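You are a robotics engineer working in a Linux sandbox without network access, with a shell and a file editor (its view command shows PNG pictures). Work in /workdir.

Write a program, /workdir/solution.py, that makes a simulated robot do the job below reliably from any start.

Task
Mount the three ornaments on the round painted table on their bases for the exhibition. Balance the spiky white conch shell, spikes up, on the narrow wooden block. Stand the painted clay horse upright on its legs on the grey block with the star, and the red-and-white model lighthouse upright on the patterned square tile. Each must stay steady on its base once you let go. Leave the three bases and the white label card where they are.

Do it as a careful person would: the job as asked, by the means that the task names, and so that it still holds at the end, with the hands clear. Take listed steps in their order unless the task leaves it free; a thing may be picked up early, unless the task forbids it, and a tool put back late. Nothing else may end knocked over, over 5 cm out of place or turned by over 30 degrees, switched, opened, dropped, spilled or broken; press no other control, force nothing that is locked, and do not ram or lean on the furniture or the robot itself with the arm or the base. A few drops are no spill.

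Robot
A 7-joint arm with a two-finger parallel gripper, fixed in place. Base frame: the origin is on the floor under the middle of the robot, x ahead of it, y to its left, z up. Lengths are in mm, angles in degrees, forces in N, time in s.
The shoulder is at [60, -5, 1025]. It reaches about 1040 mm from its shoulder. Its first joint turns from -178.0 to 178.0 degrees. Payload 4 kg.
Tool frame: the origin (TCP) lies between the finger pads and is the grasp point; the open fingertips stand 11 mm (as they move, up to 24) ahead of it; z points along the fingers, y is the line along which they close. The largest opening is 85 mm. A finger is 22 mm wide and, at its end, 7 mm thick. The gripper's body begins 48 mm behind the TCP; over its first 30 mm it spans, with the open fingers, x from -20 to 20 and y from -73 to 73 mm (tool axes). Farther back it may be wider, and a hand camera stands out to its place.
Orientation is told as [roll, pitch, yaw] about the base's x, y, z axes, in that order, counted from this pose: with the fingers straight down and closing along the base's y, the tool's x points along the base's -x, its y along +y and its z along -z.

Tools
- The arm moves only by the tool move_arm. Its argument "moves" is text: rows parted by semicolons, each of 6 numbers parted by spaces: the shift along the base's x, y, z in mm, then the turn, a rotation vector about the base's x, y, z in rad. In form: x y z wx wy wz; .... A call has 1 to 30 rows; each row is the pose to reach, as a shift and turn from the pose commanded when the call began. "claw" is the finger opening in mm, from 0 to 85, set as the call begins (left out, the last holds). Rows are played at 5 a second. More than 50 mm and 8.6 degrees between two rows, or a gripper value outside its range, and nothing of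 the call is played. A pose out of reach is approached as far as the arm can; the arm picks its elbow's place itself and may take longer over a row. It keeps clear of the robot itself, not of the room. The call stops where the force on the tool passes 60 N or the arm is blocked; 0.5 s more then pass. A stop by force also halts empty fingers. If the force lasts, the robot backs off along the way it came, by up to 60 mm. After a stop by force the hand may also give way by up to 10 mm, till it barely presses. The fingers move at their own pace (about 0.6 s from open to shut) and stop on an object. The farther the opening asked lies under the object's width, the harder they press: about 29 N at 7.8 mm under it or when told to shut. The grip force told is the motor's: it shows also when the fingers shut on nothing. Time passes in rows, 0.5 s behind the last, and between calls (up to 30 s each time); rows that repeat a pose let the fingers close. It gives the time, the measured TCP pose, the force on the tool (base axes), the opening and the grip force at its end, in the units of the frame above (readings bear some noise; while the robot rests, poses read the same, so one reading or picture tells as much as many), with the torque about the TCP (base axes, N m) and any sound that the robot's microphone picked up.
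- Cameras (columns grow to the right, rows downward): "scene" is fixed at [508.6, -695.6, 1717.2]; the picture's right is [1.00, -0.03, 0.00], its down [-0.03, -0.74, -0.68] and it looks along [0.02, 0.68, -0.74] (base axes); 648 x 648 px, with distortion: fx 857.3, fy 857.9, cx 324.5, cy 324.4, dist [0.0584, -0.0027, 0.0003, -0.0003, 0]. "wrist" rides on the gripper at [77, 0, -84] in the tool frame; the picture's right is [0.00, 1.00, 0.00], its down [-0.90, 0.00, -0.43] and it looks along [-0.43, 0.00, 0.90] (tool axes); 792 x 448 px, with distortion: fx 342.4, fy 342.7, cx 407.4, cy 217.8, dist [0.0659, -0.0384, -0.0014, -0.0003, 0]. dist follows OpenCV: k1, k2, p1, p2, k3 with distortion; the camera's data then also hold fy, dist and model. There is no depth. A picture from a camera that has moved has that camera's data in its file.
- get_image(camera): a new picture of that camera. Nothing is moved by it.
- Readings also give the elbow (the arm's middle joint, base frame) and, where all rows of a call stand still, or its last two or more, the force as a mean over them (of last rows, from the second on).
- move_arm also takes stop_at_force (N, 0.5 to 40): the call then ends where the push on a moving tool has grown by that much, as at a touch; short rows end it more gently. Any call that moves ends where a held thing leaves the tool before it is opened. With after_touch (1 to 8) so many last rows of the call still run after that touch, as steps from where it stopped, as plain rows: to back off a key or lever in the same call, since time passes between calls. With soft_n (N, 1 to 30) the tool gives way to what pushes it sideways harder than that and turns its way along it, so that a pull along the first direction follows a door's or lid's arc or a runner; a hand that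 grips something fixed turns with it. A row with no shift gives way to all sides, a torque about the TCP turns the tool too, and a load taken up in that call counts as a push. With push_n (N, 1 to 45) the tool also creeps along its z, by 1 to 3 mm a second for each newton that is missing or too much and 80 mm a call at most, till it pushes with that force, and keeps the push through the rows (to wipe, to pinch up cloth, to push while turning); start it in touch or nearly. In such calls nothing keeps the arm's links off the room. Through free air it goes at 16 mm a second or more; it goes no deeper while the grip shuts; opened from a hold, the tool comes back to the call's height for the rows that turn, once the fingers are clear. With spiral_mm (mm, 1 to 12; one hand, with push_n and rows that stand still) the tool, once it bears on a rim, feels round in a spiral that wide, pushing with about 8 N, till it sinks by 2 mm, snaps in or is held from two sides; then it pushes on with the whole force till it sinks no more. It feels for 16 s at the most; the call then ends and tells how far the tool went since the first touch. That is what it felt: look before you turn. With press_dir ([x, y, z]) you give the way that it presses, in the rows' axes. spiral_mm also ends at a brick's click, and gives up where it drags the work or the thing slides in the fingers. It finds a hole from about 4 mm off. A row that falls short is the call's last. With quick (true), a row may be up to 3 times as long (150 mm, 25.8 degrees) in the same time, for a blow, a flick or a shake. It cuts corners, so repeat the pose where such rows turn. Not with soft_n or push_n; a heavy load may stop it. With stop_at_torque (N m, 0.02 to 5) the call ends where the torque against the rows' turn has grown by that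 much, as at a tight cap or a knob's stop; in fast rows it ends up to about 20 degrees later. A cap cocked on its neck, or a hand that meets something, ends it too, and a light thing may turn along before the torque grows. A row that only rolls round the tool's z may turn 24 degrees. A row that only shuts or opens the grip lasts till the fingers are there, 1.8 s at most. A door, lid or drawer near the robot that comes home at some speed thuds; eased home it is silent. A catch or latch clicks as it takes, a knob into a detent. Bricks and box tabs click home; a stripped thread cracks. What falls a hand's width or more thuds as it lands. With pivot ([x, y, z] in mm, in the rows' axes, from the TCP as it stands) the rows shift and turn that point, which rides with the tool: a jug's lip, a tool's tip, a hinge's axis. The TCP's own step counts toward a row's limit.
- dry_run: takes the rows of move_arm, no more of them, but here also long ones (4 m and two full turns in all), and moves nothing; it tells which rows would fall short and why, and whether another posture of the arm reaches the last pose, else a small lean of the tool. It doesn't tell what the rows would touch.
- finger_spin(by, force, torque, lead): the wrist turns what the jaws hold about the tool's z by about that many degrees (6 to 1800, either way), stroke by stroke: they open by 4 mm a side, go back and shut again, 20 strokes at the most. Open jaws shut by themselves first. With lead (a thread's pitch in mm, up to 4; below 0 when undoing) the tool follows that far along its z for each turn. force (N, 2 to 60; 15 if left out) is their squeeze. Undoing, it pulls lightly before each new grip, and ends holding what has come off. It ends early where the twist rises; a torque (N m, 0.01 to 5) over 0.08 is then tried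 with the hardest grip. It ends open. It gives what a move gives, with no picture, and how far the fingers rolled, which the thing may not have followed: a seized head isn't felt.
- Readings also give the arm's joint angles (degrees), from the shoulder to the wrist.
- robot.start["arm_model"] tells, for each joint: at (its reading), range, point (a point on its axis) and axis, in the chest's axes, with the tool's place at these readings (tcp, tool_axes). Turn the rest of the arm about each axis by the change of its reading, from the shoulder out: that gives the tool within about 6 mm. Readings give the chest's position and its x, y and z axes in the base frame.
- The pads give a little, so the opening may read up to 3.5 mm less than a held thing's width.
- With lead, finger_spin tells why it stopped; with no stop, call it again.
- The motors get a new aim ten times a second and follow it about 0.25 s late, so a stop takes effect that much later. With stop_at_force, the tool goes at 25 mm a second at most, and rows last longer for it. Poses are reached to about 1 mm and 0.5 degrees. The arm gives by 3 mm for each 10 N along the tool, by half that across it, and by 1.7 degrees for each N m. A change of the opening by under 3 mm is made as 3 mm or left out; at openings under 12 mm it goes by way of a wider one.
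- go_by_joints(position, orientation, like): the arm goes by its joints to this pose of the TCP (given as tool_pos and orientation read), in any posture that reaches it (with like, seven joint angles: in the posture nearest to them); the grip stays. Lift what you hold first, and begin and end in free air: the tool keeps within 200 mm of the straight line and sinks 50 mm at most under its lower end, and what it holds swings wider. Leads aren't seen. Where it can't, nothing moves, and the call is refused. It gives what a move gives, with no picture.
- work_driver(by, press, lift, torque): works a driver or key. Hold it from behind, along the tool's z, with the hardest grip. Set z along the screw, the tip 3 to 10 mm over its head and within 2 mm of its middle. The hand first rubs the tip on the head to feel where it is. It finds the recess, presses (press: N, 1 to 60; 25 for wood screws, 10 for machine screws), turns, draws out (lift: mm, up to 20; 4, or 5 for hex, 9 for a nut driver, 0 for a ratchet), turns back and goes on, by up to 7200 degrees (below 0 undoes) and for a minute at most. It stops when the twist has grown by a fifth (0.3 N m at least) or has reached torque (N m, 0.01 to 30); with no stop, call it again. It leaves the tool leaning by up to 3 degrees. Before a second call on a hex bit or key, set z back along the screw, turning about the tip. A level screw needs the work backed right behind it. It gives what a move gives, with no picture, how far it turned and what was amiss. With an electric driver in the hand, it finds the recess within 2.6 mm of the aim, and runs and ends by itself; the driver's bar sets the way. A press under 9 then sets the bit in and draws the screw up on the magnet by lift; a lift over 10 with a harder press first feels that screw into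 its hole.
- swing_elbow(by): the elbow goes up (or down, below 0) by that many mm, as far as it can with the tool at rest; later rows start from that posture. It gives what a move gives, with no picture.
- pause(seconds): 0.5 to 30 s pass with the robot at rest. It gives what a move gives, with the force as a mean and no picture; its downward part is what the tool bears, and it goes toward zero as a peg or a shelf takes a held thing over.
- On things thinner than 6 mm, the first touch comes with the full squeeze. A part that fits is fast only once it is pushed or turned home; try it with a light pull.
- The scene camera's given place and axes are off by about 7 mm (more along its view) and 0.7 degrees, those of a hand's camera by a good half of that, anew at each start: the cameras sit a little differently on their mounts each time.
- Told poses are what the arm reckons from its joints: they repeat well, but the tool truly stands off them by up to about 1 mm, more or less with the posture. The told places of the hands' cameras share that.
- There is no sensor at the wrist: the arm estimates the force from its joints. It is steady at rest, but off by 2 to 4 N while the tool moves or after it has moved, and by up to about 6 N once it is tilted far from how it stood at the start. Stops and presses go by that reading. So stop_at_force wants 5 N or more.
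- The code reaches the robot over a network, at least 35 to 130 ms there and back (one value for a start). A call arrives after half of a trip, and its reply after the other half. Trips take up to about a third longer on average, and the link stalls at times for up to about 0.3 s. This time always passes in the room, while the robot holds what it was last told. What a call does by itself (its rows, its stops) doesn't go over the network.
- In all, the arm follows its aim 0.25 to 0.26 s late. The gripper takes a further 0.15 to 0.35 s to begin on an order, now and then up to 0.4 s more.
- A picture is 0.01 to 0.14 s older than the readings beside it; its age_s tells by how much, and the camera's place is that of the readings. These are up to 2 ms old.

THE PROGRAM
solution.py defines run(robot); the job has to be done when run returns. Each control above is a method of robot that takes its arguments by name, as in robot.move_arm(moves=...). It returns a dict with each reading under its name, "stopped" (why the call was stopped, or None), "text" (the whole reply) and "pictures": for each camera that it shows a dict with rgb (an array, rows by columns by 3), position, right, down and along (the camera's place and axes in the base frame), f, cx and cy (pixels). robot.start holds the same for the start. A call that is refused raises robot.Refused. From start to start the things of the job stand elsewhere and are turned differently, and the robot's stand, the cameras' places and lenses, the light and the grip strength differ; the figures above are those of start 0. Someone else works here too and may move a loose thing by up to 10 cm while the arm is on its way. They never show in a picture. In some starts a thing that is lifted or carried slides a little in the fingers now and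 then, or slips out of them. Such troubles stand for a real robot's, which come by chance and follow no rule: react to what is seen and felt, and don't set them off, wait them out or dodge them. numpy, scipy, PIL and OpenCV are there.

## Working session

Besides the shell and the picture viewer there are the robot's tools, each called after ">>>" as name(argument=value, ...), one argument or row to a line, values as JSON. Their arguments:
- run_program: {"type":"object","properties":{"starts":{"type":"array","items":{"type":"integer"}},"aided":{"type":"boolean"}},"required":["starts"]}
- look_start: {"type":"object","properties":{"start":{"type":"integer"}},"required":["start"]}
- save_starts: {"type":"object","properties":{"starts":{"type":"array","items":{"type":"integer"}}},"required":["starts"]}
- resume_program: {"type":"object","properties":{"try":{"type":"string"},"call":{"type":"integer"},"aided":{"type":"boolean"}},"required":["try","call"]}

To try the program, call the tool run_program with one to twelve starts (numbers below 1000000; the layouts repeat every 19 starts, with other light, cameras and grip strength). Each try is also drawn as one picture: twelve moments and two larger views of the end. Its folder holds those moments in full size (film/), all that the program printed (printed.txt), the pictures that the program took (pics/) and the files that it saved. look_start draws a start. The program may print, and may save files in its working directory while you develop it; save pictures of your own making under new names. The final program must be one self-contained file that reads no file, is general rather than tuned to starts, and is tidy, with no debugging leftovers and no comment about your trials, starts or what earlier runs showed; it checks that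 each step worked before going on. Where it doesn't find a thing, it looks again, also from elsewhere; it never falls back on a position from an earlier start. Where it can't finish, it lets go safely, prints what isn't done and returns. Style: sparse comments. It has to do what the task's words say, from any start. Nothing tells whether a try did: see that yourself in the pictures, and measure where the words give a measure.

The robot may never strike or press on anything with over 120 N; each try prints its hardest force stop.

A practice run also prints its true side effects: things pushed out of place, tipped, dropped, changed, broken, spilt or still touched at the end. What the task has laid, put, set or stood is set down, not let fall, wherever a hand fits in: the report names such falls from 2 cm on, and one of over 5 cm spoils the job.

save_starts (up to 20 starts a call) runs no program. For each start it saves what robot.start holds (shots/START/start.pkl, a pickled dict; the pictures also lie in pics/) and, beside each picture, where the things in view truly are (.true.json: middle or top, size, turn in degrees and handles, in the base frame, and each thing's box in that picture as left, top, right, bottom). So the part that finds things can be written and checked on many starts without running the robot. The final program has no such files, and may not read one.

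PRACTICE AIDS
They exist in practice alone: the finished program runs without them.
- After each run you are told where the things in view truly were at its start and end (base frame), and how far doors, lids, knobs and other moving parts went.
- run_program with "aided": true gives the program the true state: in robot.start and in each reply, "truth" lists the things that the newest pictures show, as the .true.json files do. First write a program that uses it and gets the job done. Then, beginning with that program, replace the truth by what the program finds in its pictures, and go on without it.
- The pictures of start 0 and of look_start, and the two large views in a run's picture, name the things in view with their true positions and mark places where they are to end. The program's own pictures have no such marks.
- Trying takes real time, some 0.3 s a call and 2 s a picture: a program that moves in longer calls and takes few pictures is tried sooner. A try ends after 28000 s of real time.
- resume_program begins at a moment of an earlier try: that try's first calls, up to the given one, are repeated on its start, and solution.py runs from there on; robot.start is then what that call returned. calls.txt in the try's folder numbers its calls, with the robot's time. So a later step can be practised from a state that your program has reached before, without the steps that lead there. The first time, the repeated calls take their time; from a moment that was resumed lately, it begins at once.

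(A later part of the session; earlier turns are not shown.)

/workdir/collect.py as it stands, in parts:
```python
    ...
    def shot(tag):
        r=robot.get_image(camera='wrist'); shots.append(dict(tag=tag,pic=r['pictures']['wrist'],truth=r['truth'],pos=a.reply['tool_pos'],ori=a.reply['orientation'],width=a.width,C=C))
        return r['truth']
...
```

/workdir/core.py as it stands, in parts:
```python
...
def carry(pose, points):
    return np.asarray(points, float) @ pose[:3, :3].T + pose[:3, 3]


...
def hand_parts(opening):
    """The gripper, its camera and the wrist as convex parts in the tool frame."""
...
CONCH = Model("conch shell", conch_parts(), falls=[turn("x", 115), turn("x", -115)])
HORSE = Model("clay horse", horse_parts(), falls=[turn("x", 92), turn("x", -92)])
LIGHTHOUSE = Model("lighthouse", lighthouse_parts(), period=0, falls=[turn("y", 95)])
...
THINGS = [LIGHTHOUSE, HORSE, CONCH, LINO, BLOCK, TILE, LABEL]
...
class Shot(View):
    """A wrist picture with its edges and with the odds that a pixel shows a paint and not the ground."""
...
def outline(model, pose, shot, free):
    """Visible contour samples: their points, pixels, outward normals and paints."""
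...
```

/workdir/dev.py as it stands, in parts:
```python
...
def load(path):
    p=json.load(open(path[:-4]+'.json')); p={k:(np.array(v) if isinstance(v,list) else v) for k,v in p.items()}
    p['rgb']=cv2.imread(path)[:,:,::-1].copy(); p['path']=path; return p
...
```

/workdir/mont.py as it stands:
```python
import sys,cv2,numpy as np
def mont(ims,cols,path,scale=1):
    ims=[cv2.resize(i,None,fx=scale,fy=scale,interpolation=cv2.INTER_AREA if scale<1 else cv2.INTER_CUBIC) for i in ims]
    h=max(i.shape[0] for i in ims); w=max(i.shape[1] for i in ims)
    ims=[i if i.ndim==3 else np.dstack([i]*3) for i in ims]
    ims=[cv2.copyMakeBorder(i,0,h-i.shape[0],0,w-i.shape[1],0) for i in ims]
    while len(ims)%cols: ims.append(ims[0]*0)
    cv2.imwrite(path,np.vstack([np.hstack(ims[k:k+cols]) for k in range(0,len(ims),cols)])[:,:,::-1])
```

```bash
cd /workdir; f(){ grep -B$3 -m$4 "TROUBLE the conch shell slipped" runs/011_start$1/log.txt | grep -E "claw': 0|  \.[0-9]+ \{\}| H |short" | sed 's/ J \[.*\]//' | cut -c1-150; }; for s in 3 49 51; do echo == $s; f $s x 8 1; done; echo == 56; grep -E "claw': 0| H conch|left the" runs/011_start56/log.txt | sed 's/ J \[.*\]//' | cut -c1-140; echo; grep -h "claw': 0" runs/011*/log.txt | awk '{for(i=1;i<=NF;i++) if($i=="w") printf "%s/%s ",$(i+1),$(i+2)}'
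```

```text
== 3
60 short -1.4
62  .27 {'claw': 0} [485.0, -10.1, 760.8] [0.0, 0.0, -179.9] F [0.7, 0.2, -0.5] w 76.2 22.7 
63  .28 {} [485.1, -10.3, 777.7] [-0.1, 0.0, -179.9] F [0.7, -0.8, -4.5] w 76.2 22.7 
63 H conch shell d [-0.   0.1  0.2] [0.7 0.3 0.6] [0.91, 0.56] [486.7  -9.9  16.9 179.5   0.8] true [485.0, -11.0] 17.0 -180.0 0
66  .30 {} [526.1, -11.5, 790.6] [-0.2, -0.1, 179.7] F [0.7, -0.6, 1.0] w 47.7 21.3 stopped in row 5: the held thing left the tool; the commanded pose
== 49
37 short -1.2
39  .17 {'claw': 0} [595.0, 62.0, 761.2] [-0.2, 0.5, 177.6] F [-0.3, 0.9, 3.8] w 76.0 20.4 
40  .18 {} [594.2, 60.4, 776.1] [0.2, 0.2, 177.5] F [0.6, 0.4, -1.4] w 76.0 19.6 
40 H conch shell d [-0.6  0.5 -0. ] [-0.9 -0.5 -0.4] [0.94, 0.61] [592.   59.3  15.3  -2.1   1.1] true [594.0, 60.0] 14.0 -3.0 1
45  .20 {} [778.6, 94.2, 804.4] [0.0, 8.0, -173.3] F [0.6, -0.7, 2.9] w 60.0 19.4 stopped in row 16: the held thing left the tool; the commanded pose 
== 51
64 short -1.4
66  .33 {'claw': 0} [535.6, -160.6, 760.9] [-0.5, 0.2, 180.0] F [0.7, 1.9, 5.9] w 76.0 39.0 
67  .34 {} [534.2, -161.1, 775.0] [-0.1, 0.1, 180.0] F [0.0, 0.9, -3.6] w 76.0 38.8 
67 H conch shell d [-1.5  0.4  2.2] [0.3 0.9 0.3] [0.95, 0.59] [ 534.5 -161.2   12.2  179.7    1. ] true [534.0, -161.0] 14.0 -180.0 1
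71  .36 {} [685.1, -160.7, 805.3] [0.4, -0.7, -179.6] F [0.5, -0.2, -0.6] w 57.2 37.8 stopped in row 13: the held thing left the tool; the commanded p
== 56
68  .32 {'claw': 0} [620.8, -50.5, 761.0] [0.0, 0.2, -179.7] F [-0.1, -1.4, 1.3] w 76.0 38.9 
70 H conch shell d [0.1 1.1 2.1] [ 0.8 -0.9  0.3] [0.93, 0.53] [ 622.6  -51.1   15.2 -180.     1.1] true [622.0, -51.0] 17.0 -179.0 0
74  .35 {} [707.9, -3.6, 795.8] [-5.0, 7.1, -158.5] F [-0.6, -1.9, 4.0] w 40.7 37.1 stopped in row 9: the held thing left the tool; the comm
75  .36 {} [706.6, -3.7, 842.0] [-4.8, 6.9, -158.4] F [0.1, -1.2, -0.3] w 0.0 31.2 stopped in row 3: the held thing left the tool; the comma
110  .54 {'claw': 0} [681.3, -5.3, 761.2] [-0.7, 0.1, -164.9] F [-0.9, 1.4, 6.3] w 76.0 38.3 
112  .55 {} [681.2, -7.3, 779.0] [-0.5, 0.1, -164.9] F [-1.9, 0.3, 2.6] w 61.2 33.0 stopped in row 4: the held thing left the tool; the comm
114  .56 {} [681.8, -8.7, 827.6] [-0.3, 0.3, -165.0] F [-1.1, -1.3, 3.8] w 4.3 35.9 stopped in row 3: the held thing left the tool; the comm
115  .57 {} [664.5, 17.4, 850.5] [0.0, 0.5, -142.7] F [-0.2, -0.5, -0.5] w 0.0 32.0 stopped in row 4: the held thing left the tool; the comm
173  .89 {'claw': 0} [675.9, 0.9, 761.0] [0.1, 0.1, -153.0] F [0.0, -0.7, 3.7] w 76.0 38.7 
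175 H conch shell d [-0.6  0.7  1.3] [ 1.4 -0.8  0.2] [0.93, 0.55] [ 676.8    0.    13.4 -153.1    1.6] true [675.0, 0.0] 14.0 -153.0 0
178  .92 {} [749.1, 7.2, 815.6] [-2.1, 14.4, -132.8] F [-1.0, -2.1, 6.7] w 21.1 38.5 stopped in row 8: the held thing left the tool; the com
179  .93 {} [747.9, 7.5, 863.8] [-2.3, 14.3, -132.8] F [-1.6, -1.6, 0.3] w 0.0 30.9 stopped in row 3: the held thing left the tool; the comm
214  .111 {'claw': 0} [746.2, 11.8, 760.9] [0.2, 0.3, -134.5] F [-0.2, -0.5, 2.9] w 76.0 38.6 
216 H conch shell d [-1.4  0.8  1.6] [ 1.4 -0.9 -0.1] [0.93, 0.46] [ 747.3   10.3   14.  -134.3    1.3] true [746.0, 11.0] 15.0 -134.0 0
219 H conch shell d [ 0.4  0.3 -0.1] [-0.1  1.4  0.3] [0.93, 0.5] [ 832.1   22.7   41.2 -117.9   23.1] true [826.0, 20.0] 23.0 -118.0 22
240  .127 {'claw': 0} [553.2, 225.9, 767.5] [0.1, 0.2, -134.6] F [-0.6, -0.3, 1.2] w 37.9 38.1 
268  .144 {'claw': 0} [553.2, 137.5, 802.9] [0.3, -0.1, -160.3] F [0.2, -0.4, 0.8] w 39.2 38.5 

76.2/22.7 76.2/22.8 38.1/23.0 39.7/22.8 76.0/30.8 38.1/31.0 39.3/30.6 76.0/22.1 38.0/21.5 40.4/21.9 40.0/21.6 40.3/20.2 76.0/21.3 38.1/21.1 40.3/20.7 76.0/31.9 38.0/31.1 40.5/32.3 39.2/44.0 75.9/43.2 38.1/43.4 40.9/43.4 76.0/20.4 38.1/19.7 40.0/20.0 40.3/38.5 76.0/39.0 76.0/38.6 38.2/38.3 39.6/38.6 40.3/39.0 75.9/41.9 38.1/39.6 39.2/41.4 75.9/38.6 40.2/38.6 38.1/38.4 39.9/38.7 40.9/39.2 75.9/39.3 38.1/39.8 40.9/39.1 76.0/38.9 76.0/38.3 76.0/38.7 76.0/38.6 37.9/38.1 39.2/38.5 
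```

```bash
cd /workdir; cat >> data.py <<'E'
BYNAME={m.name:m for m in THINGS}
def rec(run): 
    R=pickle.load(open(f'runs/{run}/rec.pkl','rb'))
    M=[r['mount'] for r in R if r['mount'] is not None]
    for r in R:
        r['mount']=M[-1]; r['C']=R[-1]['C']; r['poses']={BYNAME[k]:p for k,p in r['poses'].items()}; r['held']=BYNAME.get(r['held'])
    return R
def rshot(r):
    return Shot(r['pic'],r['mount'],r['C'],[carry(r['tool'],p) for p in hand_parts(r['width'])[:6]],[carry(r['poses'][r['held']],p) for p in r['held'].parts] if r['held'] else ())
class Sc(Scene):
    def __init__(s,r): s.poses=dict(r['poses']); s.table=r['C']; s.mount=r['mount']; s.doubts={}
def overlay(model,pose,shot,im=None,col=(0,220,0)):
    im=shot.rgb.copy() if im is None else im
    for u in outline(model,pose,shot,shot.free)[1]: cv2.circle(im,tuple(np.round(u).astype(int)),1,col,-1)
    return im
E
python -c "
from data import *
ims=[]
for run,m,k in (('39',LIGHTHOUSE,0),('39',LIGHTHOUSE,1),('38',LIGHTHOUSE,1),('52',HORSE,0),('39',HORSE,0),('49',HORSE,0),('51',HORSE,1),('56',CONCH,0)):
    R=rec('011_start'+run); r=[r for r in R if r['held'] is m][k]; s=rshot(r)
    im=overlay(m,r['poses'][m],s); im[s.free==0]//=2; ims.append(im[:,210:600])
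mont(ims,4,'v/a.png')
"
```

```text
(no output)
```

```bash
cd /workdir; wc -l src/*.py hooks.py; cat src/a_models.py
```

```text
  211 src/a_models.py
  127 src/b0_view.py
  167 src/b1_fit.py
  128 src/c_arm.py
  169 src/c_scene.py
  298 src/d_job.py
   63 hooks.py
 1163 total
"""Mounts the conch, the horse and the lighthouse on their bases.

Things are found by fitting convex-part models to the wrist camera's pictures.
Lengths are in mm and angles in degrees; poses are 4 x 4 matrices in the base frame.
"""
import functools
import itertools

import cv2
import numpy as np
from scipy import ndimage
from scipy.spatial import ConvexHull
from scipy.spatial.transform import Rotation

TABLE_Z = 705.0
TABLE_RADIUS = 252.0
SHOULDER = np.array([60.0, -5.0, 1025.0])
UP = np.array([0.0, 0.0, 1.0])


# ---------------------------------------------------------------- geometry

def shift(*offset):
    pose = np.eye(4)
    pose[:3, 3] = np.hstack(offset)
    return pose


def turn(axis, degrees):
    pose = np.eye(4)
    pose[:3, :3] = Rotation.from_euler(axis, degrees, degrees=True).as_matrix()
    return pose


def carry(pose, points):
    return np.asarray(points, float) @ pose[:3, :3].T + pose[:3, 3]


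def heading(degrees):
    return np.array([np.cos(np.radians(degrees)), np.sin(np.radians(degrees)), 0.0])


def bearing(vector):
    return np.degrees(np.arctan2(vector[1], vector[0]))


def wrap(degrees, period=360):
    return (degrees + period / 2) % period - period / 2


def tilt_of(pose):
    return np.degrees(np.arccos(np.clip(pose[2, 2], -1, 1)))


def angle_between(pose, other):
    return np.degrees(np.arccos(np.clip((np.trace(pose[:3, :3].T @ other[:3, :3]) - 1) / 2, -1, 1)))


def cone(start, end, start_radius, end_radius, sides=12):
    start, end = np.array(start, float), np.array(end, float)
    along = (end - start) / np.linalg.norm(end - start)
    across = np.cross([0, 1, 0], along)
    across /= np.linalg.norm(across)
    angles = np.arange(sides) * 2 * np.pi / sides
    ring = np.outer(np.cos(angles), across) + np.outer(np.sin(angles), np.cross(along, across))
    return np.vstack([start + start_radius * ring, end + end_radius * ring])


def drum(bottom, top, bottom_radius, top_radius):
    return cone((0, 0, bottom), (0, 0, top), bottom_radius, top_radius)


def egg(middle, radii):
    lon, lat = [a.ravel() for a in np.meshgrid(np.arange(16) * np.pi / 8, np.arange(-3, 4) * np.pi / 8)]
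    ball = np.c_[np.cos(lon) * np.cos(lat), np.sin(lon) * np.cos(lat), np.sin(lat)]
    return np.vstack([ball, UP, -UP]) * radii + middle


def box(xs, ys, zs):
    return np.array(list(itertools.product(xs, ys, zs)), float)


def surface_points(corners, spacing):
    """Evenly spread points on the convex hull of the corners, and their normals."""
    hull = ConvexHull(corners)
    a, b, c = corners[hull.simplices].transpose(1, 0, 2)
    areas = np.cumsum(np.linalg.norm(np.cross(b - a, c - a), axis=1) / 2)
    marks = np.arange(spacing ** 2 / 2, areas[-1], spacing ** 2)
    face = np.searchsorted(areas, marks)
    u, v = np.outer((0.7549, 0.5698), np.arange(1, len(face) + 1))[..., None] % 1
    u, v = np.where(u + v > 1, 1 - u, u), np.where(u + v > 1, 1 - v, v)
    return a[face] + u * (b - a)[face] + v * (c - a)[face], hull.equations[face, :3]


# ---------------------------------------------------------------- models

# Blobs of share, lightness, its spread, redness and yellowness, as log ratios to the table's white.
PAINTS = {
    "shell": [(1, -0.22, 0.15, 0.03, 0.09)],
    "white": [(1, -0.3, 0.2, 0.03, 0.07)],
    "card": [(0.8, -0.18, 0.15, 0.02, 0.02), (0.2, -0.6, 0.25, 0.02, 0.02)],
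    "dark": [(0.8, -1.35, 0.25, 0.04, 0.05), (0.2, -0.9, 0.25, 0.04, 0.05)],
    "star": [(1, -1.14, 0.15, -0.01, 0.0)],
    "grey": [(0.9, -0.53, 0.12, -0.01, 0.1), (0.1, -1.0, 0.2, -0.01, 0.02)],
    "wood": [(0.7, -0.38, 0.1, 0.15, 0.4), (0.3, -0.68, 0.15, 0.18, 0.42)],
    "brown": [(0.6, -0.95, 0.2, 0.36, 0.47), (0.4, -0.5, 0.2, 0.2, 0.28)],
    "red": [(0.8, -1.0, 0.18, 0.75, 0.4), (0.2, -0.7, 0.18, 0.4, 0.2)],
    "yellow": [(1, -0.9, 0.25, 0.15, 0.7)],
    "orange": [(0.7, -0.8, 0.22, 0.45, 0.6), (0.3, -0.5, 0.2, 0.22, 0.28)],
    "dappled": [(0.4, -0.15, 0.16, 0.03, 0.1), (0.3, -0.3, 0.18, 0.17, 0.24), (0.3, -0.6, 0.2, 0.4, 0.55)],
    "pattern": [(0.35, -0.05, 0.1, 0.01, 0.08), (0.25, -0.15, 0.12, 0.05, 0.25), (0.2, -0.3, 0.12, 0.12, 0.55),
                (0.2, -0.45, 0.2, -0.08, -0.12)],
}


class Model:
    """A rigid thing made of painted convex parts, upright, with its foot at z = 0."""

    def __init__(self, name, parts, period=360, falls=()):
        self.name = name
        self.period = period
        self.paints = np.array([list(PAINTS).index(paint) for paint, _ in parts])
        self.parts = [corners for _, corners in parts]
        self.corners = np.vstack(self.parts)
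        self.height = self.corners[:, 2].max()
        self.middle = UP * self.height / 2
        planes = [np.unique(ConvexHull(p).equations.round(4), axis=0) for p in self.parts]
        self.planes = np.vstack(planes).astype(np.float32)
        self.first_plane = np.cumsum([0] + [len(p) for p in planes[:-1]])
        skins = [surface_points(p, 4.5) for p in self.parts]
        skin, normals = [np.vstack(rows) for rows in zip(*skins)]
        paints = np.repeat(self.paints, [len(points) for points, _ in skins])
        outer = self.depths(skin + 0.2 * normals).min(axis=1) > 0
        self.skin, self.normals, self.skin_paints = skin[outer], normals[outer], paints[outer]
        self.falls = [self.resting(fall @ shift(-self.middle)) for fall in falls]

    def resting(self, pose, level=0.0):
        return shift(0, 0, level - carry(pose, self.corners)[:, 2].min()) @ pose

    def depths(self, points):
        return np.maximum.reduceat(points @ self.planes[:, :3].T + self.planes[:, 3], self.first_plane, axis=1)

    def entries(self, eye, points):
        """Where each ray from the eye enters each part, in mm behind its point (inf: it misses)."""
        rays = (points - eye).astype(np.float32)
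        slope = rays @ self.planes[:, :3].T
        room = -(self.planes[:, :3] @ eye.astype(np.float32) + self.planes[:, 3] + 0.3)
        cut = room / np.where(np.abs(slope) < 1e-6, 1e-6, slope)
        enter = np.maximum.reduceat(np.where(slope <= -1e-6, cut, -9), self.first_plane, axis=1)
        leave = np.minimum.reduceat(np.where(slope > -1e-6, cut, 9), self.first_plane, axis=1)
        return np.where(enter < leave, (enter - 1) * np.linalg.norm(rays, axis=1)[:, None], np.inf)


def conch_parts():
    parts = [("shell", egg((0, 0, 42), (46, 37, 34))), ("shell", egg((0, 0, 23), (55, 38, 23))),
             ("shell", cone((-36, -1, 41), (-76, -4, 36), 22, 3))]
    roots = (41, 45), (38, 59), (27, 69), (12, 75), (-5, 76), (-22, 72), (-34, 61)
    tips = (73, 48), (65, 72), (46, 92), (19, 103), (-10, 105), (-37, 97), (-59, 80)
    return parts + [("shell", cone((x0, 2, z0), (x1, 7, z1), 8.6, 1.9, 6)) for (x0, z0), (x1, z1) in zip(roots, tips)]


def horse_parts():
    parts = [("dappled", egg((-4.5, 0, 55), (38.5, 17, 19.5))),
             ("orange", cone((24, 0, 56), (30, 0, 80), 13.2, 11.2)),
             ("white", cone((30, 0, 80), (34, 0, 98), 11.2, 9.6)),
             ("white", cone((33, 0, 99), (58, 0, 88), 9.8, 7.3)),
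             ("dark", cone((12.3, 0, 70), (24.4, 0, 107.7), 5.3, 5.8)),
             ("dark", cone((-39.6, 0, 60), (-53.5, 0, 30), 5.4, 2.5))]
    for (hoof, hip), side in itertools.product([(-30.4, -26), (27, 22.5)], (1, -1)):
        knee = (hoof + 0.41 * (hip - hoof), 11.4 * side, 21)
        parts += [("orange", cone((hoof, 13.1 * side, 0.5), knee, 5, 7.6, 8)),
                  ("white", cone(knee, (hip, 8.9 * side, 51.5), 7.6, 11.3, 8))]
    return parts


def lighthouse_parts():
    levels = 9.5, 20.5, 40.5, 61, 81, 101.5
    radii = np.interp(levels, (9.5, 101.5), (21.2, 15.3))
    tower = [("red" if k % 2 else "white", drum(*levels[k:k + 2], *radii[k:k + 2])) for k in range(5)]
    return tower + [("white", drum(0, 9.5, 30, 30)), ("white", drum(101.5, 106, 21, 21)),
                    ("yellow", drum(106, 121.5, 10.8, 10.8)), ("red", drum(121.5, 139.5, 16.8, 1))]


def hand_parts(opening):
    """The gripper, its camera and the wrist as convex parts in the tool frame."""
    pad = opening / 2
    ahead = np.sqrt(57.2 ** 2 - (pad - 5.1) ** 2) - 43.3
    parts = []
    for side in (1, -1):
        outline = [(pad + 7, ahead - 10), (pad + 17, ahead - 13), (pad + 32, ahead - 38), (70, -92), (25, -92)]
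        link = [(pad + 14, ahead - 32), (pad + 1, ahead - 27), (6, -80), (20, -80)]
        parts += [box((-11, 11), (side * pad, side * (pad + 8)), (ahead - 27, ahead + 11)),
                  np.array([(x, side * y, z) for y, z in outline for x in (-15, 15)]),
                  np.array([(x, side * y, z) for y, z in link for x in (-20, 20)])]
    return parts + [box((-20, 20), (-38, 38), (-48, -80)), drum(-76, -230, 39, 42),
                    box((-56, -30), (-22, 22), (-76, -122)), box((60, 100), (-17, 17), (-75, -112)),
                    box((30, 70), (-10, 10), (-93, -122)), box((30, 82), (-47, 47), (-125, -175))]


CONCH = Model("conch shell", conch_parts(), falls=[turn("x", 115), turn("x", -115)])
HORSE = Model("clay horse", horse_parts(), falls=[turn("x", 92), turn("x", -92)])
LIGHTHOUSE = Model("lighthouse", lighthouse_parts(), period=0, falls=[turn("y", 95)])
BLOCK = Model("wooden block", [("wood", box((-70, 70), (-30, 30), zs)) for zs in ((0, 23), (23, 24))], period=180)
LINO = Model("grey block", [("wood", box((-45, 45), (-35, 35), (0, 13))), ("grey", box((-45, 45), (-35, 35), (13, 16))),
                            ("star", drum(15, 16.5, 14, 14))], period=180)
TILE = Model("tile", [("brown", box((-40, 40), (-40, 40), (0, 7))),
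                      ("pattern", box((-39, 39), (-39, 39), (7, 8)))], period=90)
LABEL = Model("label card", [("card", np.vstack([box((-38, 38), (-16, 16), (0,)), box((-38, 38), (0,), (38,))]))],
              period=180)
BASE_OF = {CONCH: BLOCK, HORSE: LINO, LIGHTHOUSE: TILE}
THINGS = [LIGHTHOUSE, HORSE, CONCH, LINO, BLOCK, TILE, LABEL]
```

```bash
cd /workdir; cat src/b0_view.py src/b1_fit.py
```

```text
# ---------------------------------------------------------------- pictures

def sample(image, pixels):
    pixels = np.asarray(pixels, np.float32)
    return cv2.remap(image, pixels[..., 0], pixels[..., 1], cv2.INTER_LINEAR)


class View:
    """A picture with its camera; the mount is the camera's shift and turn off its told place."""

    def __init__(self, picture, mount=np.zeros(6)):
        self.rgb = np.ascontiguousarray(picture["rgb"])
        self.size = np.array(self.rgb.shape[1::-1])
        self.told_eye = np.array(picture["position"], float)
        u, _, vt = np.linalg.svd(np.array([picture[k] for k in ("right", "down", "along")], float).T)
        self.told_axes = u @ vt
        self.focal = np.array([picture["f"], picture.get("fy", picture["f"])])
        self.principal = np.array([picture["cx"], picture["cy"]])
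        self.distortion = np.array(picture.get("dist", np.zeros(5)), float)
        self.free = np.zeros(self.rgb.shape[:2], np.uint8)
        self.free[4:-4, 4:-4] = 1
        self.remount(mount)

    def remount(self, mount):
        self.eye = self.told_eye + self.told_axes @ mount[:3]
        self.axes = self.told_axes @ Rotation.from_rotvec(mount[3:]).as_matrix()

    def project(self, points):
        local = (points - self.eye) @ self.axes
        depth = np.maximum(local[..., 2], 5.0)
        x, y = local[..., 0] / depth, local[..., 1] / depth
        k1, k2, p1, p2 = self.distortion[:4]
        r2 = np.minimum(x * x + y * y, 2.2)
        gain = 1 + k1 * r2 + k2 * r2 * r2
        bent = x * gain + 2 * p1 * x * y + p2 * (r2 + 2 * x * x), y * gain + p1 * (r2 + 2 * y * y) + 2 * p2 * x * y
        return np.stack(bent, axis=-1) * self.focal + self.principal

    def plan_pixels(self, middle, half, cell, z):
        """Pixels of a level square grid: rows run along y, columns along x."""
        steps = np.arange(-half, half + cell / 2, cell)
        return self.project(np.stack(np.broadcast_arrays(middle[0] + steps, middle[1] + steps[:, None], z), axis=-1))

    def look_up(self, image, pixels):
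        cells = np.clip(np.rint(pixels), 0, self.size - 1).astype(int)
        return image[cells[..., 1], cells[..., 0]]

    def blank_out(self, mask, parts, margin):
        for corners in parts:
            outline = cv2.convexHull(np.clip(self.project(corners), -4000, 4000).astype(np.int32))
            cv2.fillConvexPoly(mask, outline, 0)
            cv2.polylines(mask, [outline], True, 0, 2 * margin)


def find_table(views):
    """The middle of the round table, by the step from its pale top to its rim, or None."""
    middle, half, cell = np.array([620.0, 40.0]), 600, 3.0
    angles = np.radians(np.arange(0, 360, 4))
    steps = np.arange(-half, half + cell / 2, cell)
    reach = int((TABLE_RADIUS + 20) / cell) + 1
    size = len(steps) - 2 * reach
    votes, counts = np.zeros((size, size)), np.zeros((size, size))
    for view in views:
        pixels = view.plan_pixels(middle, half, cell, TABLE_Z)
        paleness = cv2.GaussianBlur(np.log(sample(view.rgb[..., 2], pixels) + np.float32(20)), (0, 0), 1.2)
        seen = view.look_up(view.free, pixels)
        for angle in angles:
            cuts = []
            for radius in (TABLE_RADIUS - 40, TABLE_RADIUS - 14, TABLE_RADIUS + 18):
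                x, y = reach + np.rint(radius / cell * np.array([np.cos(angle), np.sin(angle)])).astype(int)
                cuts.append(np.s_[y:y + size, x:x + size])
            inner, edge, outer = [paleness[cut] for cut in cuts]
            valid = seen[cuts[0]] & seen[cuts[2]]
            votes += valid * np.clip((edge - outer - np.abs(inner - edge)) / 0.25, -0.3, 1)
            counts += valid
    votes = cv2.GaussianBlur(votes / (counts + 30), (0, 0), 3)
    y, x = np.unravel_index(votes.argmax(), votes.shape)
    if votes[y, x] < 0.3:
        return None
    return np.r_[middle + steps[[x + reach, y + reach]], TABLE_Z]


def find_mount(views, table, things=()):
    """The wrist camera's mount error, from where the table's painting shows in different views."""
    half, patch, slack = 230, 11, 12
    plans = [cv2.GaussianBlur(sample(v.rgb, v.plan_pixels(table, half, 1.0, TABLE_Z)).astype(np.float32), (0, 0), 1)
             for v in views]
    bare, pairs, rays = [], [], []
    for view in views:
        free = view.free.copy()
        view.blank_out(free, things, 3)
        seen = view.look_up(free, view.plan_pixels(table, half, 1.0, TABLE_Z))
        bare.append(cv2.erode(seen, np.ones((19, 19))) & cv2.circle(np.zeros_like(seen), (half, half), half, 1, -1))
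    for i, j in itertools.permutations(range(len(views)), 2):
        plan = plans[i]
        marks = cv2.goodFeaturesToTrack(plan @ np.float32([1, 0.5, -1]), 100, 0.005, 10, mask=bare[i] & bare[j], blockSize=9)
        for mark in [] if marks is None else marks[:, 0]:
            window = cv2.getRectSubPix(plans[j], (2 * (patch + slack) + 1,) * 2, mark)
            match = cv2.matchTemplate(window, cv2.getRectSubPix(plan, (2 * patch + 1,) * 2, mark), cv2.TM_CCOEFF_NORMED)
            _, best, _, (x, y) = cv2.minMaxLoc(match)
            if best > 0.9 and 0 < min(x, y) and max(x, y) < 2 * slack:
                peak = [(a - c) / (2 * (a - 2 * b + c) - 1e-9) for a, b, c in (match[y, x - 1:x + 2], match[y - 1:y + 2, x])]
                places = mark, mark + (x - slack, y - slack) + peak
                pairs.append((i, j))
                rays.append([(table + np.r_[place - half, 0] - views[k].eye) @ views[k].axes
                             for k, place in zip((i, j), places)])
    mount, spread = np.zeros(6), np.array([2.5, 2.5, 6, 0.005, 0.005, 0.005])
    if len(pairs) < 20:
        return mount
    axes = np.array([v.told_axes for v in views])[pairs]
    eyes = np.array([v.told_eye for v in views])[pairs]

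    def misses(trial):
        ways = np.einsum("nkij,nkj->nki", axes, rays @ Rotation.from_rotvec(trial[3:]).as_matrix().T)
        starts = eyes + axes @ trial[:3]
        heights = starts[..., 2:] - TABLE_Z
        hits = starts - ways * heights / ways[..., 2:]
        return (hits[:, 0, :2] - hits[:, 1, :2]) * 340 / heights.mean(axis=1)

    for scale in (8, 4, 2, 1, 1, 0.7, 0.7, 0.7):
        miss = misses(mount)
        weights = np.repeat(1 / (1 + (miss ** 2).sum(axis=1) / scale ** 2) ** 2, 2)
        slopes = np.array([(misses(mount + 0.01 * nudge) - miss).ravel() / 0.01 for nudge in np.diag(spread)])
        mount = mount - spread * np.linalg.solve(slopes * weights @ slopes.T + np.eye(6),
                                                 slopes * weights @ miss.ravel() + mount / spread)
    return mount


def colour_table():
    """How likely each paint is to show in each colour bin."""
    light, red, yellow = np.mgrid[:COLOUR_BINS[0], :COLOUR_BINS[1], :COLOUR_BINS[2]]
    table = np.zeros((len(PAINTS), *COLOUR_BINS))
    for likely, blobs in zip(table, PAINTS.values()):
        for share, lightness, spread, redness, yellowness in blobs:
            middle = colour_place(lightness, redness, yellowness)
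            for weight, width in ((0.7, 1.6), (0.3, 3.0)):
                blob = np.exp(-0.5 * (((light - middle[0]) * 0.1 / spread) ** 2
                                      + ((red - middle[1]) / width) ** 2 + ((yellow - middle[2]) / width) ** 2))
                likely += share * weight * blob / blob.sum()
    return table.reshape(len(PAINTS), 1, -1)


def colour_place(lightness, redness, yellowness):
    return lightness / 0.1 + 18, np.arcsinh(redness / 0.07) * 6 + 9, np.arcsinh(yellowness / 0.1) * 6 + 11


COLOUR_BINS = 21, 31, 31
COLOUR_TABLE = colour_table()


class Shot(View):
    """A wrist picture with its edges and with the odds that a pixel shows a paint and not the ground."""

    def __init__(self, picture, mount, table, hand, held=()):
        super().__init__(picture, mount)
        self.blank_out(self.free, hand, 5)
        off_table, ground = np.ones_like(self.free), self.free.copy()
        self.blank_out(off_table, [table + cone((0, 0, -0.1), (0, 0, 0), TABLE_RADIUS, TABLE_RADIUS, 48)], 1)
        self.blank_out(ground, held, 8)
        logs = np.log(cv2.GaussianBlur(self.rgb.astype(np.float32), (0, 0), 0.8) + 12)
        top = logs[(ground > 0) & (off_table == 0)]
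        top = top[::5] if len(top) > 2000 else logs[::4, ::4].reshape(-1, 3)
        overexposed = np.maximum((top > np.log(262)).mean(axis=0) - 0.15, 0)
        logs -= np.percentile(top, 85, axis=0) + 0.35 * overexposed
        colours = logs @ np.float32([[1 / 3, 1, 0.5], [1 / 3, -1, 0.5], [1 / 3, 0, -1]])
        bins = np.ravel_multi_index(np.rint(colour_place(*colours.transpose(2, 0, 1))).astype(int), COLOUR_BINS, "clip")
        self.bins = bins + off_table.astype(int) * np.prod(COLOUR_BINS)
        counts = np.bincount(self.bins[ground > 0], minlength=2 * np.prod(COLOUR_BINS)).reshape(2, *COLOUR_BINS)
        counts = ndimage.gaussian_filter(counts + 0.3, (0, 0.8, 1, 1)).reshape(2, -1)
        odds = np.log(0.2 + 0.8 * COLOUR_TABLE / counts * counts.sum(axis=1, keepdims=True))
        self.odds = np.minimum(odds, 2.5).reshape(len(PAINTS), -1).astype(np.float32)
        dx, dy = [cv2.Sobel(colours * np.float32([1, 1.2, 1.2]), -1, *order, scale=1 / 8) for order in ((1, 0), (0, 1))]
        self.edges = np.dstack([(a * b).sum(axis=2) for a, b in ((dx, dx), (dx, dy), (dy, dy))])

    def odds_at(self, paints, pixels):
        return self.odds[paints, self.look_up(self.bins, pixels)]


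def outline(model, pose, shot, free):
    """Visible contour samples: their points, pixels, outward normals and paints."""
    corners = carry(pose, model.corners)
    pixels = shot.project(corners)
    rows, first = [], 0
    for part, count in enumerate(map(len, model.parts)):
        start = first + cv2.convexHull(pixels[first:first + count].astype(np.float32), returnPoints=False).ravel()
        end = np.roll(start, -1)
        lengths = np.linalg.norm(corners[end] - corners[start], axis=1)
        marks = np.arange(1.5, lengths.sum(), 3.0)
        side = np.searchsorted(np.cumsum(lengths), marks)
        rows.append(np.c_[start[side], end[side], np.full(len(side), part), (np.cumsum(lengths)[side] - marks) / lengths[side]])
        first += count
    rows = np.vstack(rows)
    (start, end, part), left = rows[:, :3].T.astype(int), rows[:, 3:]
    points = corners[start] * left + corners[end] * (1 - left)
    inverse = np.linalg.inv(pose)
    entries = model.entries(carry(inverse, shot.eye), carry(inverse, points))
    entries[np.arange(len(part)), part] = np.inf
    places = shot.project(points)
    keep = (entries.min(axis=1) > 0) & (shot.look_up(free, places) > 0)
    along = (pixels[end] - pixels[start])[keep]
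    normals = along[:, ::-1] * (1, -1) / (np.linalg.norm(along, axis=1, keepdims=True) + 1e-9)
    return points[keep], places[keep], normals, model.paints[part[keep]]


def edges_across(shot, free, places, normals, paints, reach):
    """Offsets along the normals, and how much each looks like the edge of that paint."""
    offsets = np.arange(-reach - 0.5, reach + 0.6, 0.5)
    pixels = places[:, None] + offsets[:, None] * normals[:, None]
    xx, xy, yy = sample(shot.edges, pixels).transpose(2, 0, 1)
    across = xx * normals[:, :1] ** 2 + 2 * xy * normals[:, :1] * normals[:, 1:] + yy * normals[:, 1:] ** 2
    strength = across / (across + 3 * (xx + yy - across) + 0.02 ** 2) * shot.look_up(free, pixels)
    strength *= np.clip(0.7 + 0.3 * shot.odds_at(paints[:, None], pixels - 2.5 * normals[:, None]), 0, 1)
    crest = (across[:, 1:-1] >= across[:, :-2]) & (across[:, 1:-1] > across[:, 2:])
    return offsets[1:-1], strength[:, 1:-1] * crest


def twisted(frame, twist):
    pose = shift(twist[:3])
    pose[:3, :3] = Rotation.from_rotvec(twist[3:], degrees=True).as_matrix()
    return frame @ pose @ np.linalg.inv(frame)


def fit(model, pose, sights, spread, frame=None, slacks=(6, 5, 4, 3, 2.5, 2, 1.5, 1.2, 1)):
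    """Draws the model's contours to the edges. The spread says how far it may shift and turn in the frame."""
    frame = shift(carry(pose, model.middle)) if frame is None else frame
    twist, spread = np.zeros(6), np.array(spread, float)
    for slack in slacks:
        now = twisted(frame, twist * spread)
        nudges = [twisted(frame, (twist + nudge) * spread) @ np.linalg.inv(now) for nudge in np.eye(6) * 0.01]
        normal, pull = np.eye(6), -twist
        for shot, free in sights:
            points, places, normals, paints = outline(model, now @ pose, shot, free)
            if len(points) < 8:
                continue
            width = slack * max(1, shot.focal[0] / np.linalg.norm(points.mean(axis=0) - shot.eye))
            offsets, strength = edges_across(shot, free, places, normals, paints, np.ceil(2.5 * width))
            strength = strength ** 2 * np.exp(-0.5 * (offsets / width) ** 2)
            total = strength.sum(axis=1) + 0.1
            weights = strength.sum(axis=1) / total / width ** 2 / 4
            moved = shot.project(np.array([carry(nudge, points) for nudge in nudges]))
            slopes = ((moved - places) * normals).sum(axis=2) / 0.01
            normal = normal + slopes * weights @ slopes.T
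            pull = pull + slopes * weights @ (1.3 * strength @ offsets / total)
        twist = twist + np.linalg.solve(normal, pull)
    return twisted(frame, twist * spread) @ pose


def agreement(model, pose, shot, free):
    """How much of the thing the shot shows, and how well its colours and its edges agree there."""
    eye = carry(np.linalg.inv(pose), shot.eye)
    rays = eye - model.skin
    facing = (rays * model.normals).sum(axis=1) / np.linalg.norm(rays, axis=1)
    front = np.flatnonzero(facing > 0.15)
    front = front[model.entries(eye, model.skin[front]).min(axis=1) > -1]
    pixels = shot.project(carry(pose, model.skin[front]))
    weights = facing[front] * shot.look_up(free, pixels)
    _, places, normals, paints = outline(model, pose, shot, free)
    if weights.sum() < 5 or len(places) < 8:
        return 0.0, 0.0, 0.0
    reach = np.ceil(max(2, 1.5 * shot.focal[0] / np.linalg.norm(eye - model.middle)))
    edges = edges_across(shot, free, places, normals, paints, reach)[1].max(axis=1).mean()
    colours = weights @ shot.odds_at(model.skin_paints[front], pixels) / weights.sum()
    return weights.sum() / facing[front].sum(), colours, edges


def guesses(model, stance, sights, table, count):
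    """The likeliest level poses of the model in this stance on the table, by colour votes."""
    cell, half, margin = 5.0, 240, 18
    size = int(2 * half / cell) + 1
    points = carry(stance, model.skin)
    upper = np.flatnonzero((model.normals @ stance[2, :3] > -0.1) & (points[:, 2] > points[:, 2].max() * 0.3 - 2))
    upper = upper[::len(upper) // 150 + 1]
    on_top = model.normals[upper] @ stance[2, :3] > 0.5
    levels = np.rint(points[upper, 2] / 8).astype(int) * 8
    votes = {}
    for level in set(levels):
        pixels = [shot.plan_pixels(table, half + margin * cell, cell, TABLE_Z + level) for shot, _ in sights]
        odds = np.array([shot.odds[:, shot.look_up(shot.bins, p)] for (shot, _), p in zip(sights, pixels)])
        seen = np.array([shot.look_up(free, p) for (shot, free), p in zip(sights, pixels)])
        either = odds[:, model.paints].max(axis=1) - 0.7
        for paint, top in set(zip(model.skin_paints[upper][levels == level], on_top[levels == level])):
            vote = odds[:, paint] if top else np.maximum(odds[:, paint], either)
            votes[level, paint, top] = cv2.GaussianBlur((vote * seen).sum(axis=0), (0, 0), 0.7)
    yaws = np.arange(0, 360 if tilt_of(stance) > 1 else model.period or 1, 10)
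    scores = np.zeros((len(yaws), size, size), np.float32)
    for score, yaw in zip(scores, yaws):
        cells = np.rint(carry(turn("z", yaw), points[upper])[:, :2] / cell).astype(int) + margin
        for (x, y), key in zip(cells, zip(levels, model.skin_paints[upper], on_top)):
            score += votes[key][y:y + size, x:x + size]
    peaks = np.argwhere(scores == ndimage.maximum_filter(scores, 5, mode=("wrap", "nearest", "nearest")))
    peaks = peaks[np.linalg.norm(peaks[:, 1:] * cell - half, axis=1) < TABLE_RADIUS]
    peaks = peaks[np.argsort(-scores[tuple(peaks.T)])[:count]]
    return [shift(table[:2] - half + cell * np.array([x, y]), TABLE_Z) @ turn("z", yaws[k]) @ stance for k, y, x in peaks]
```

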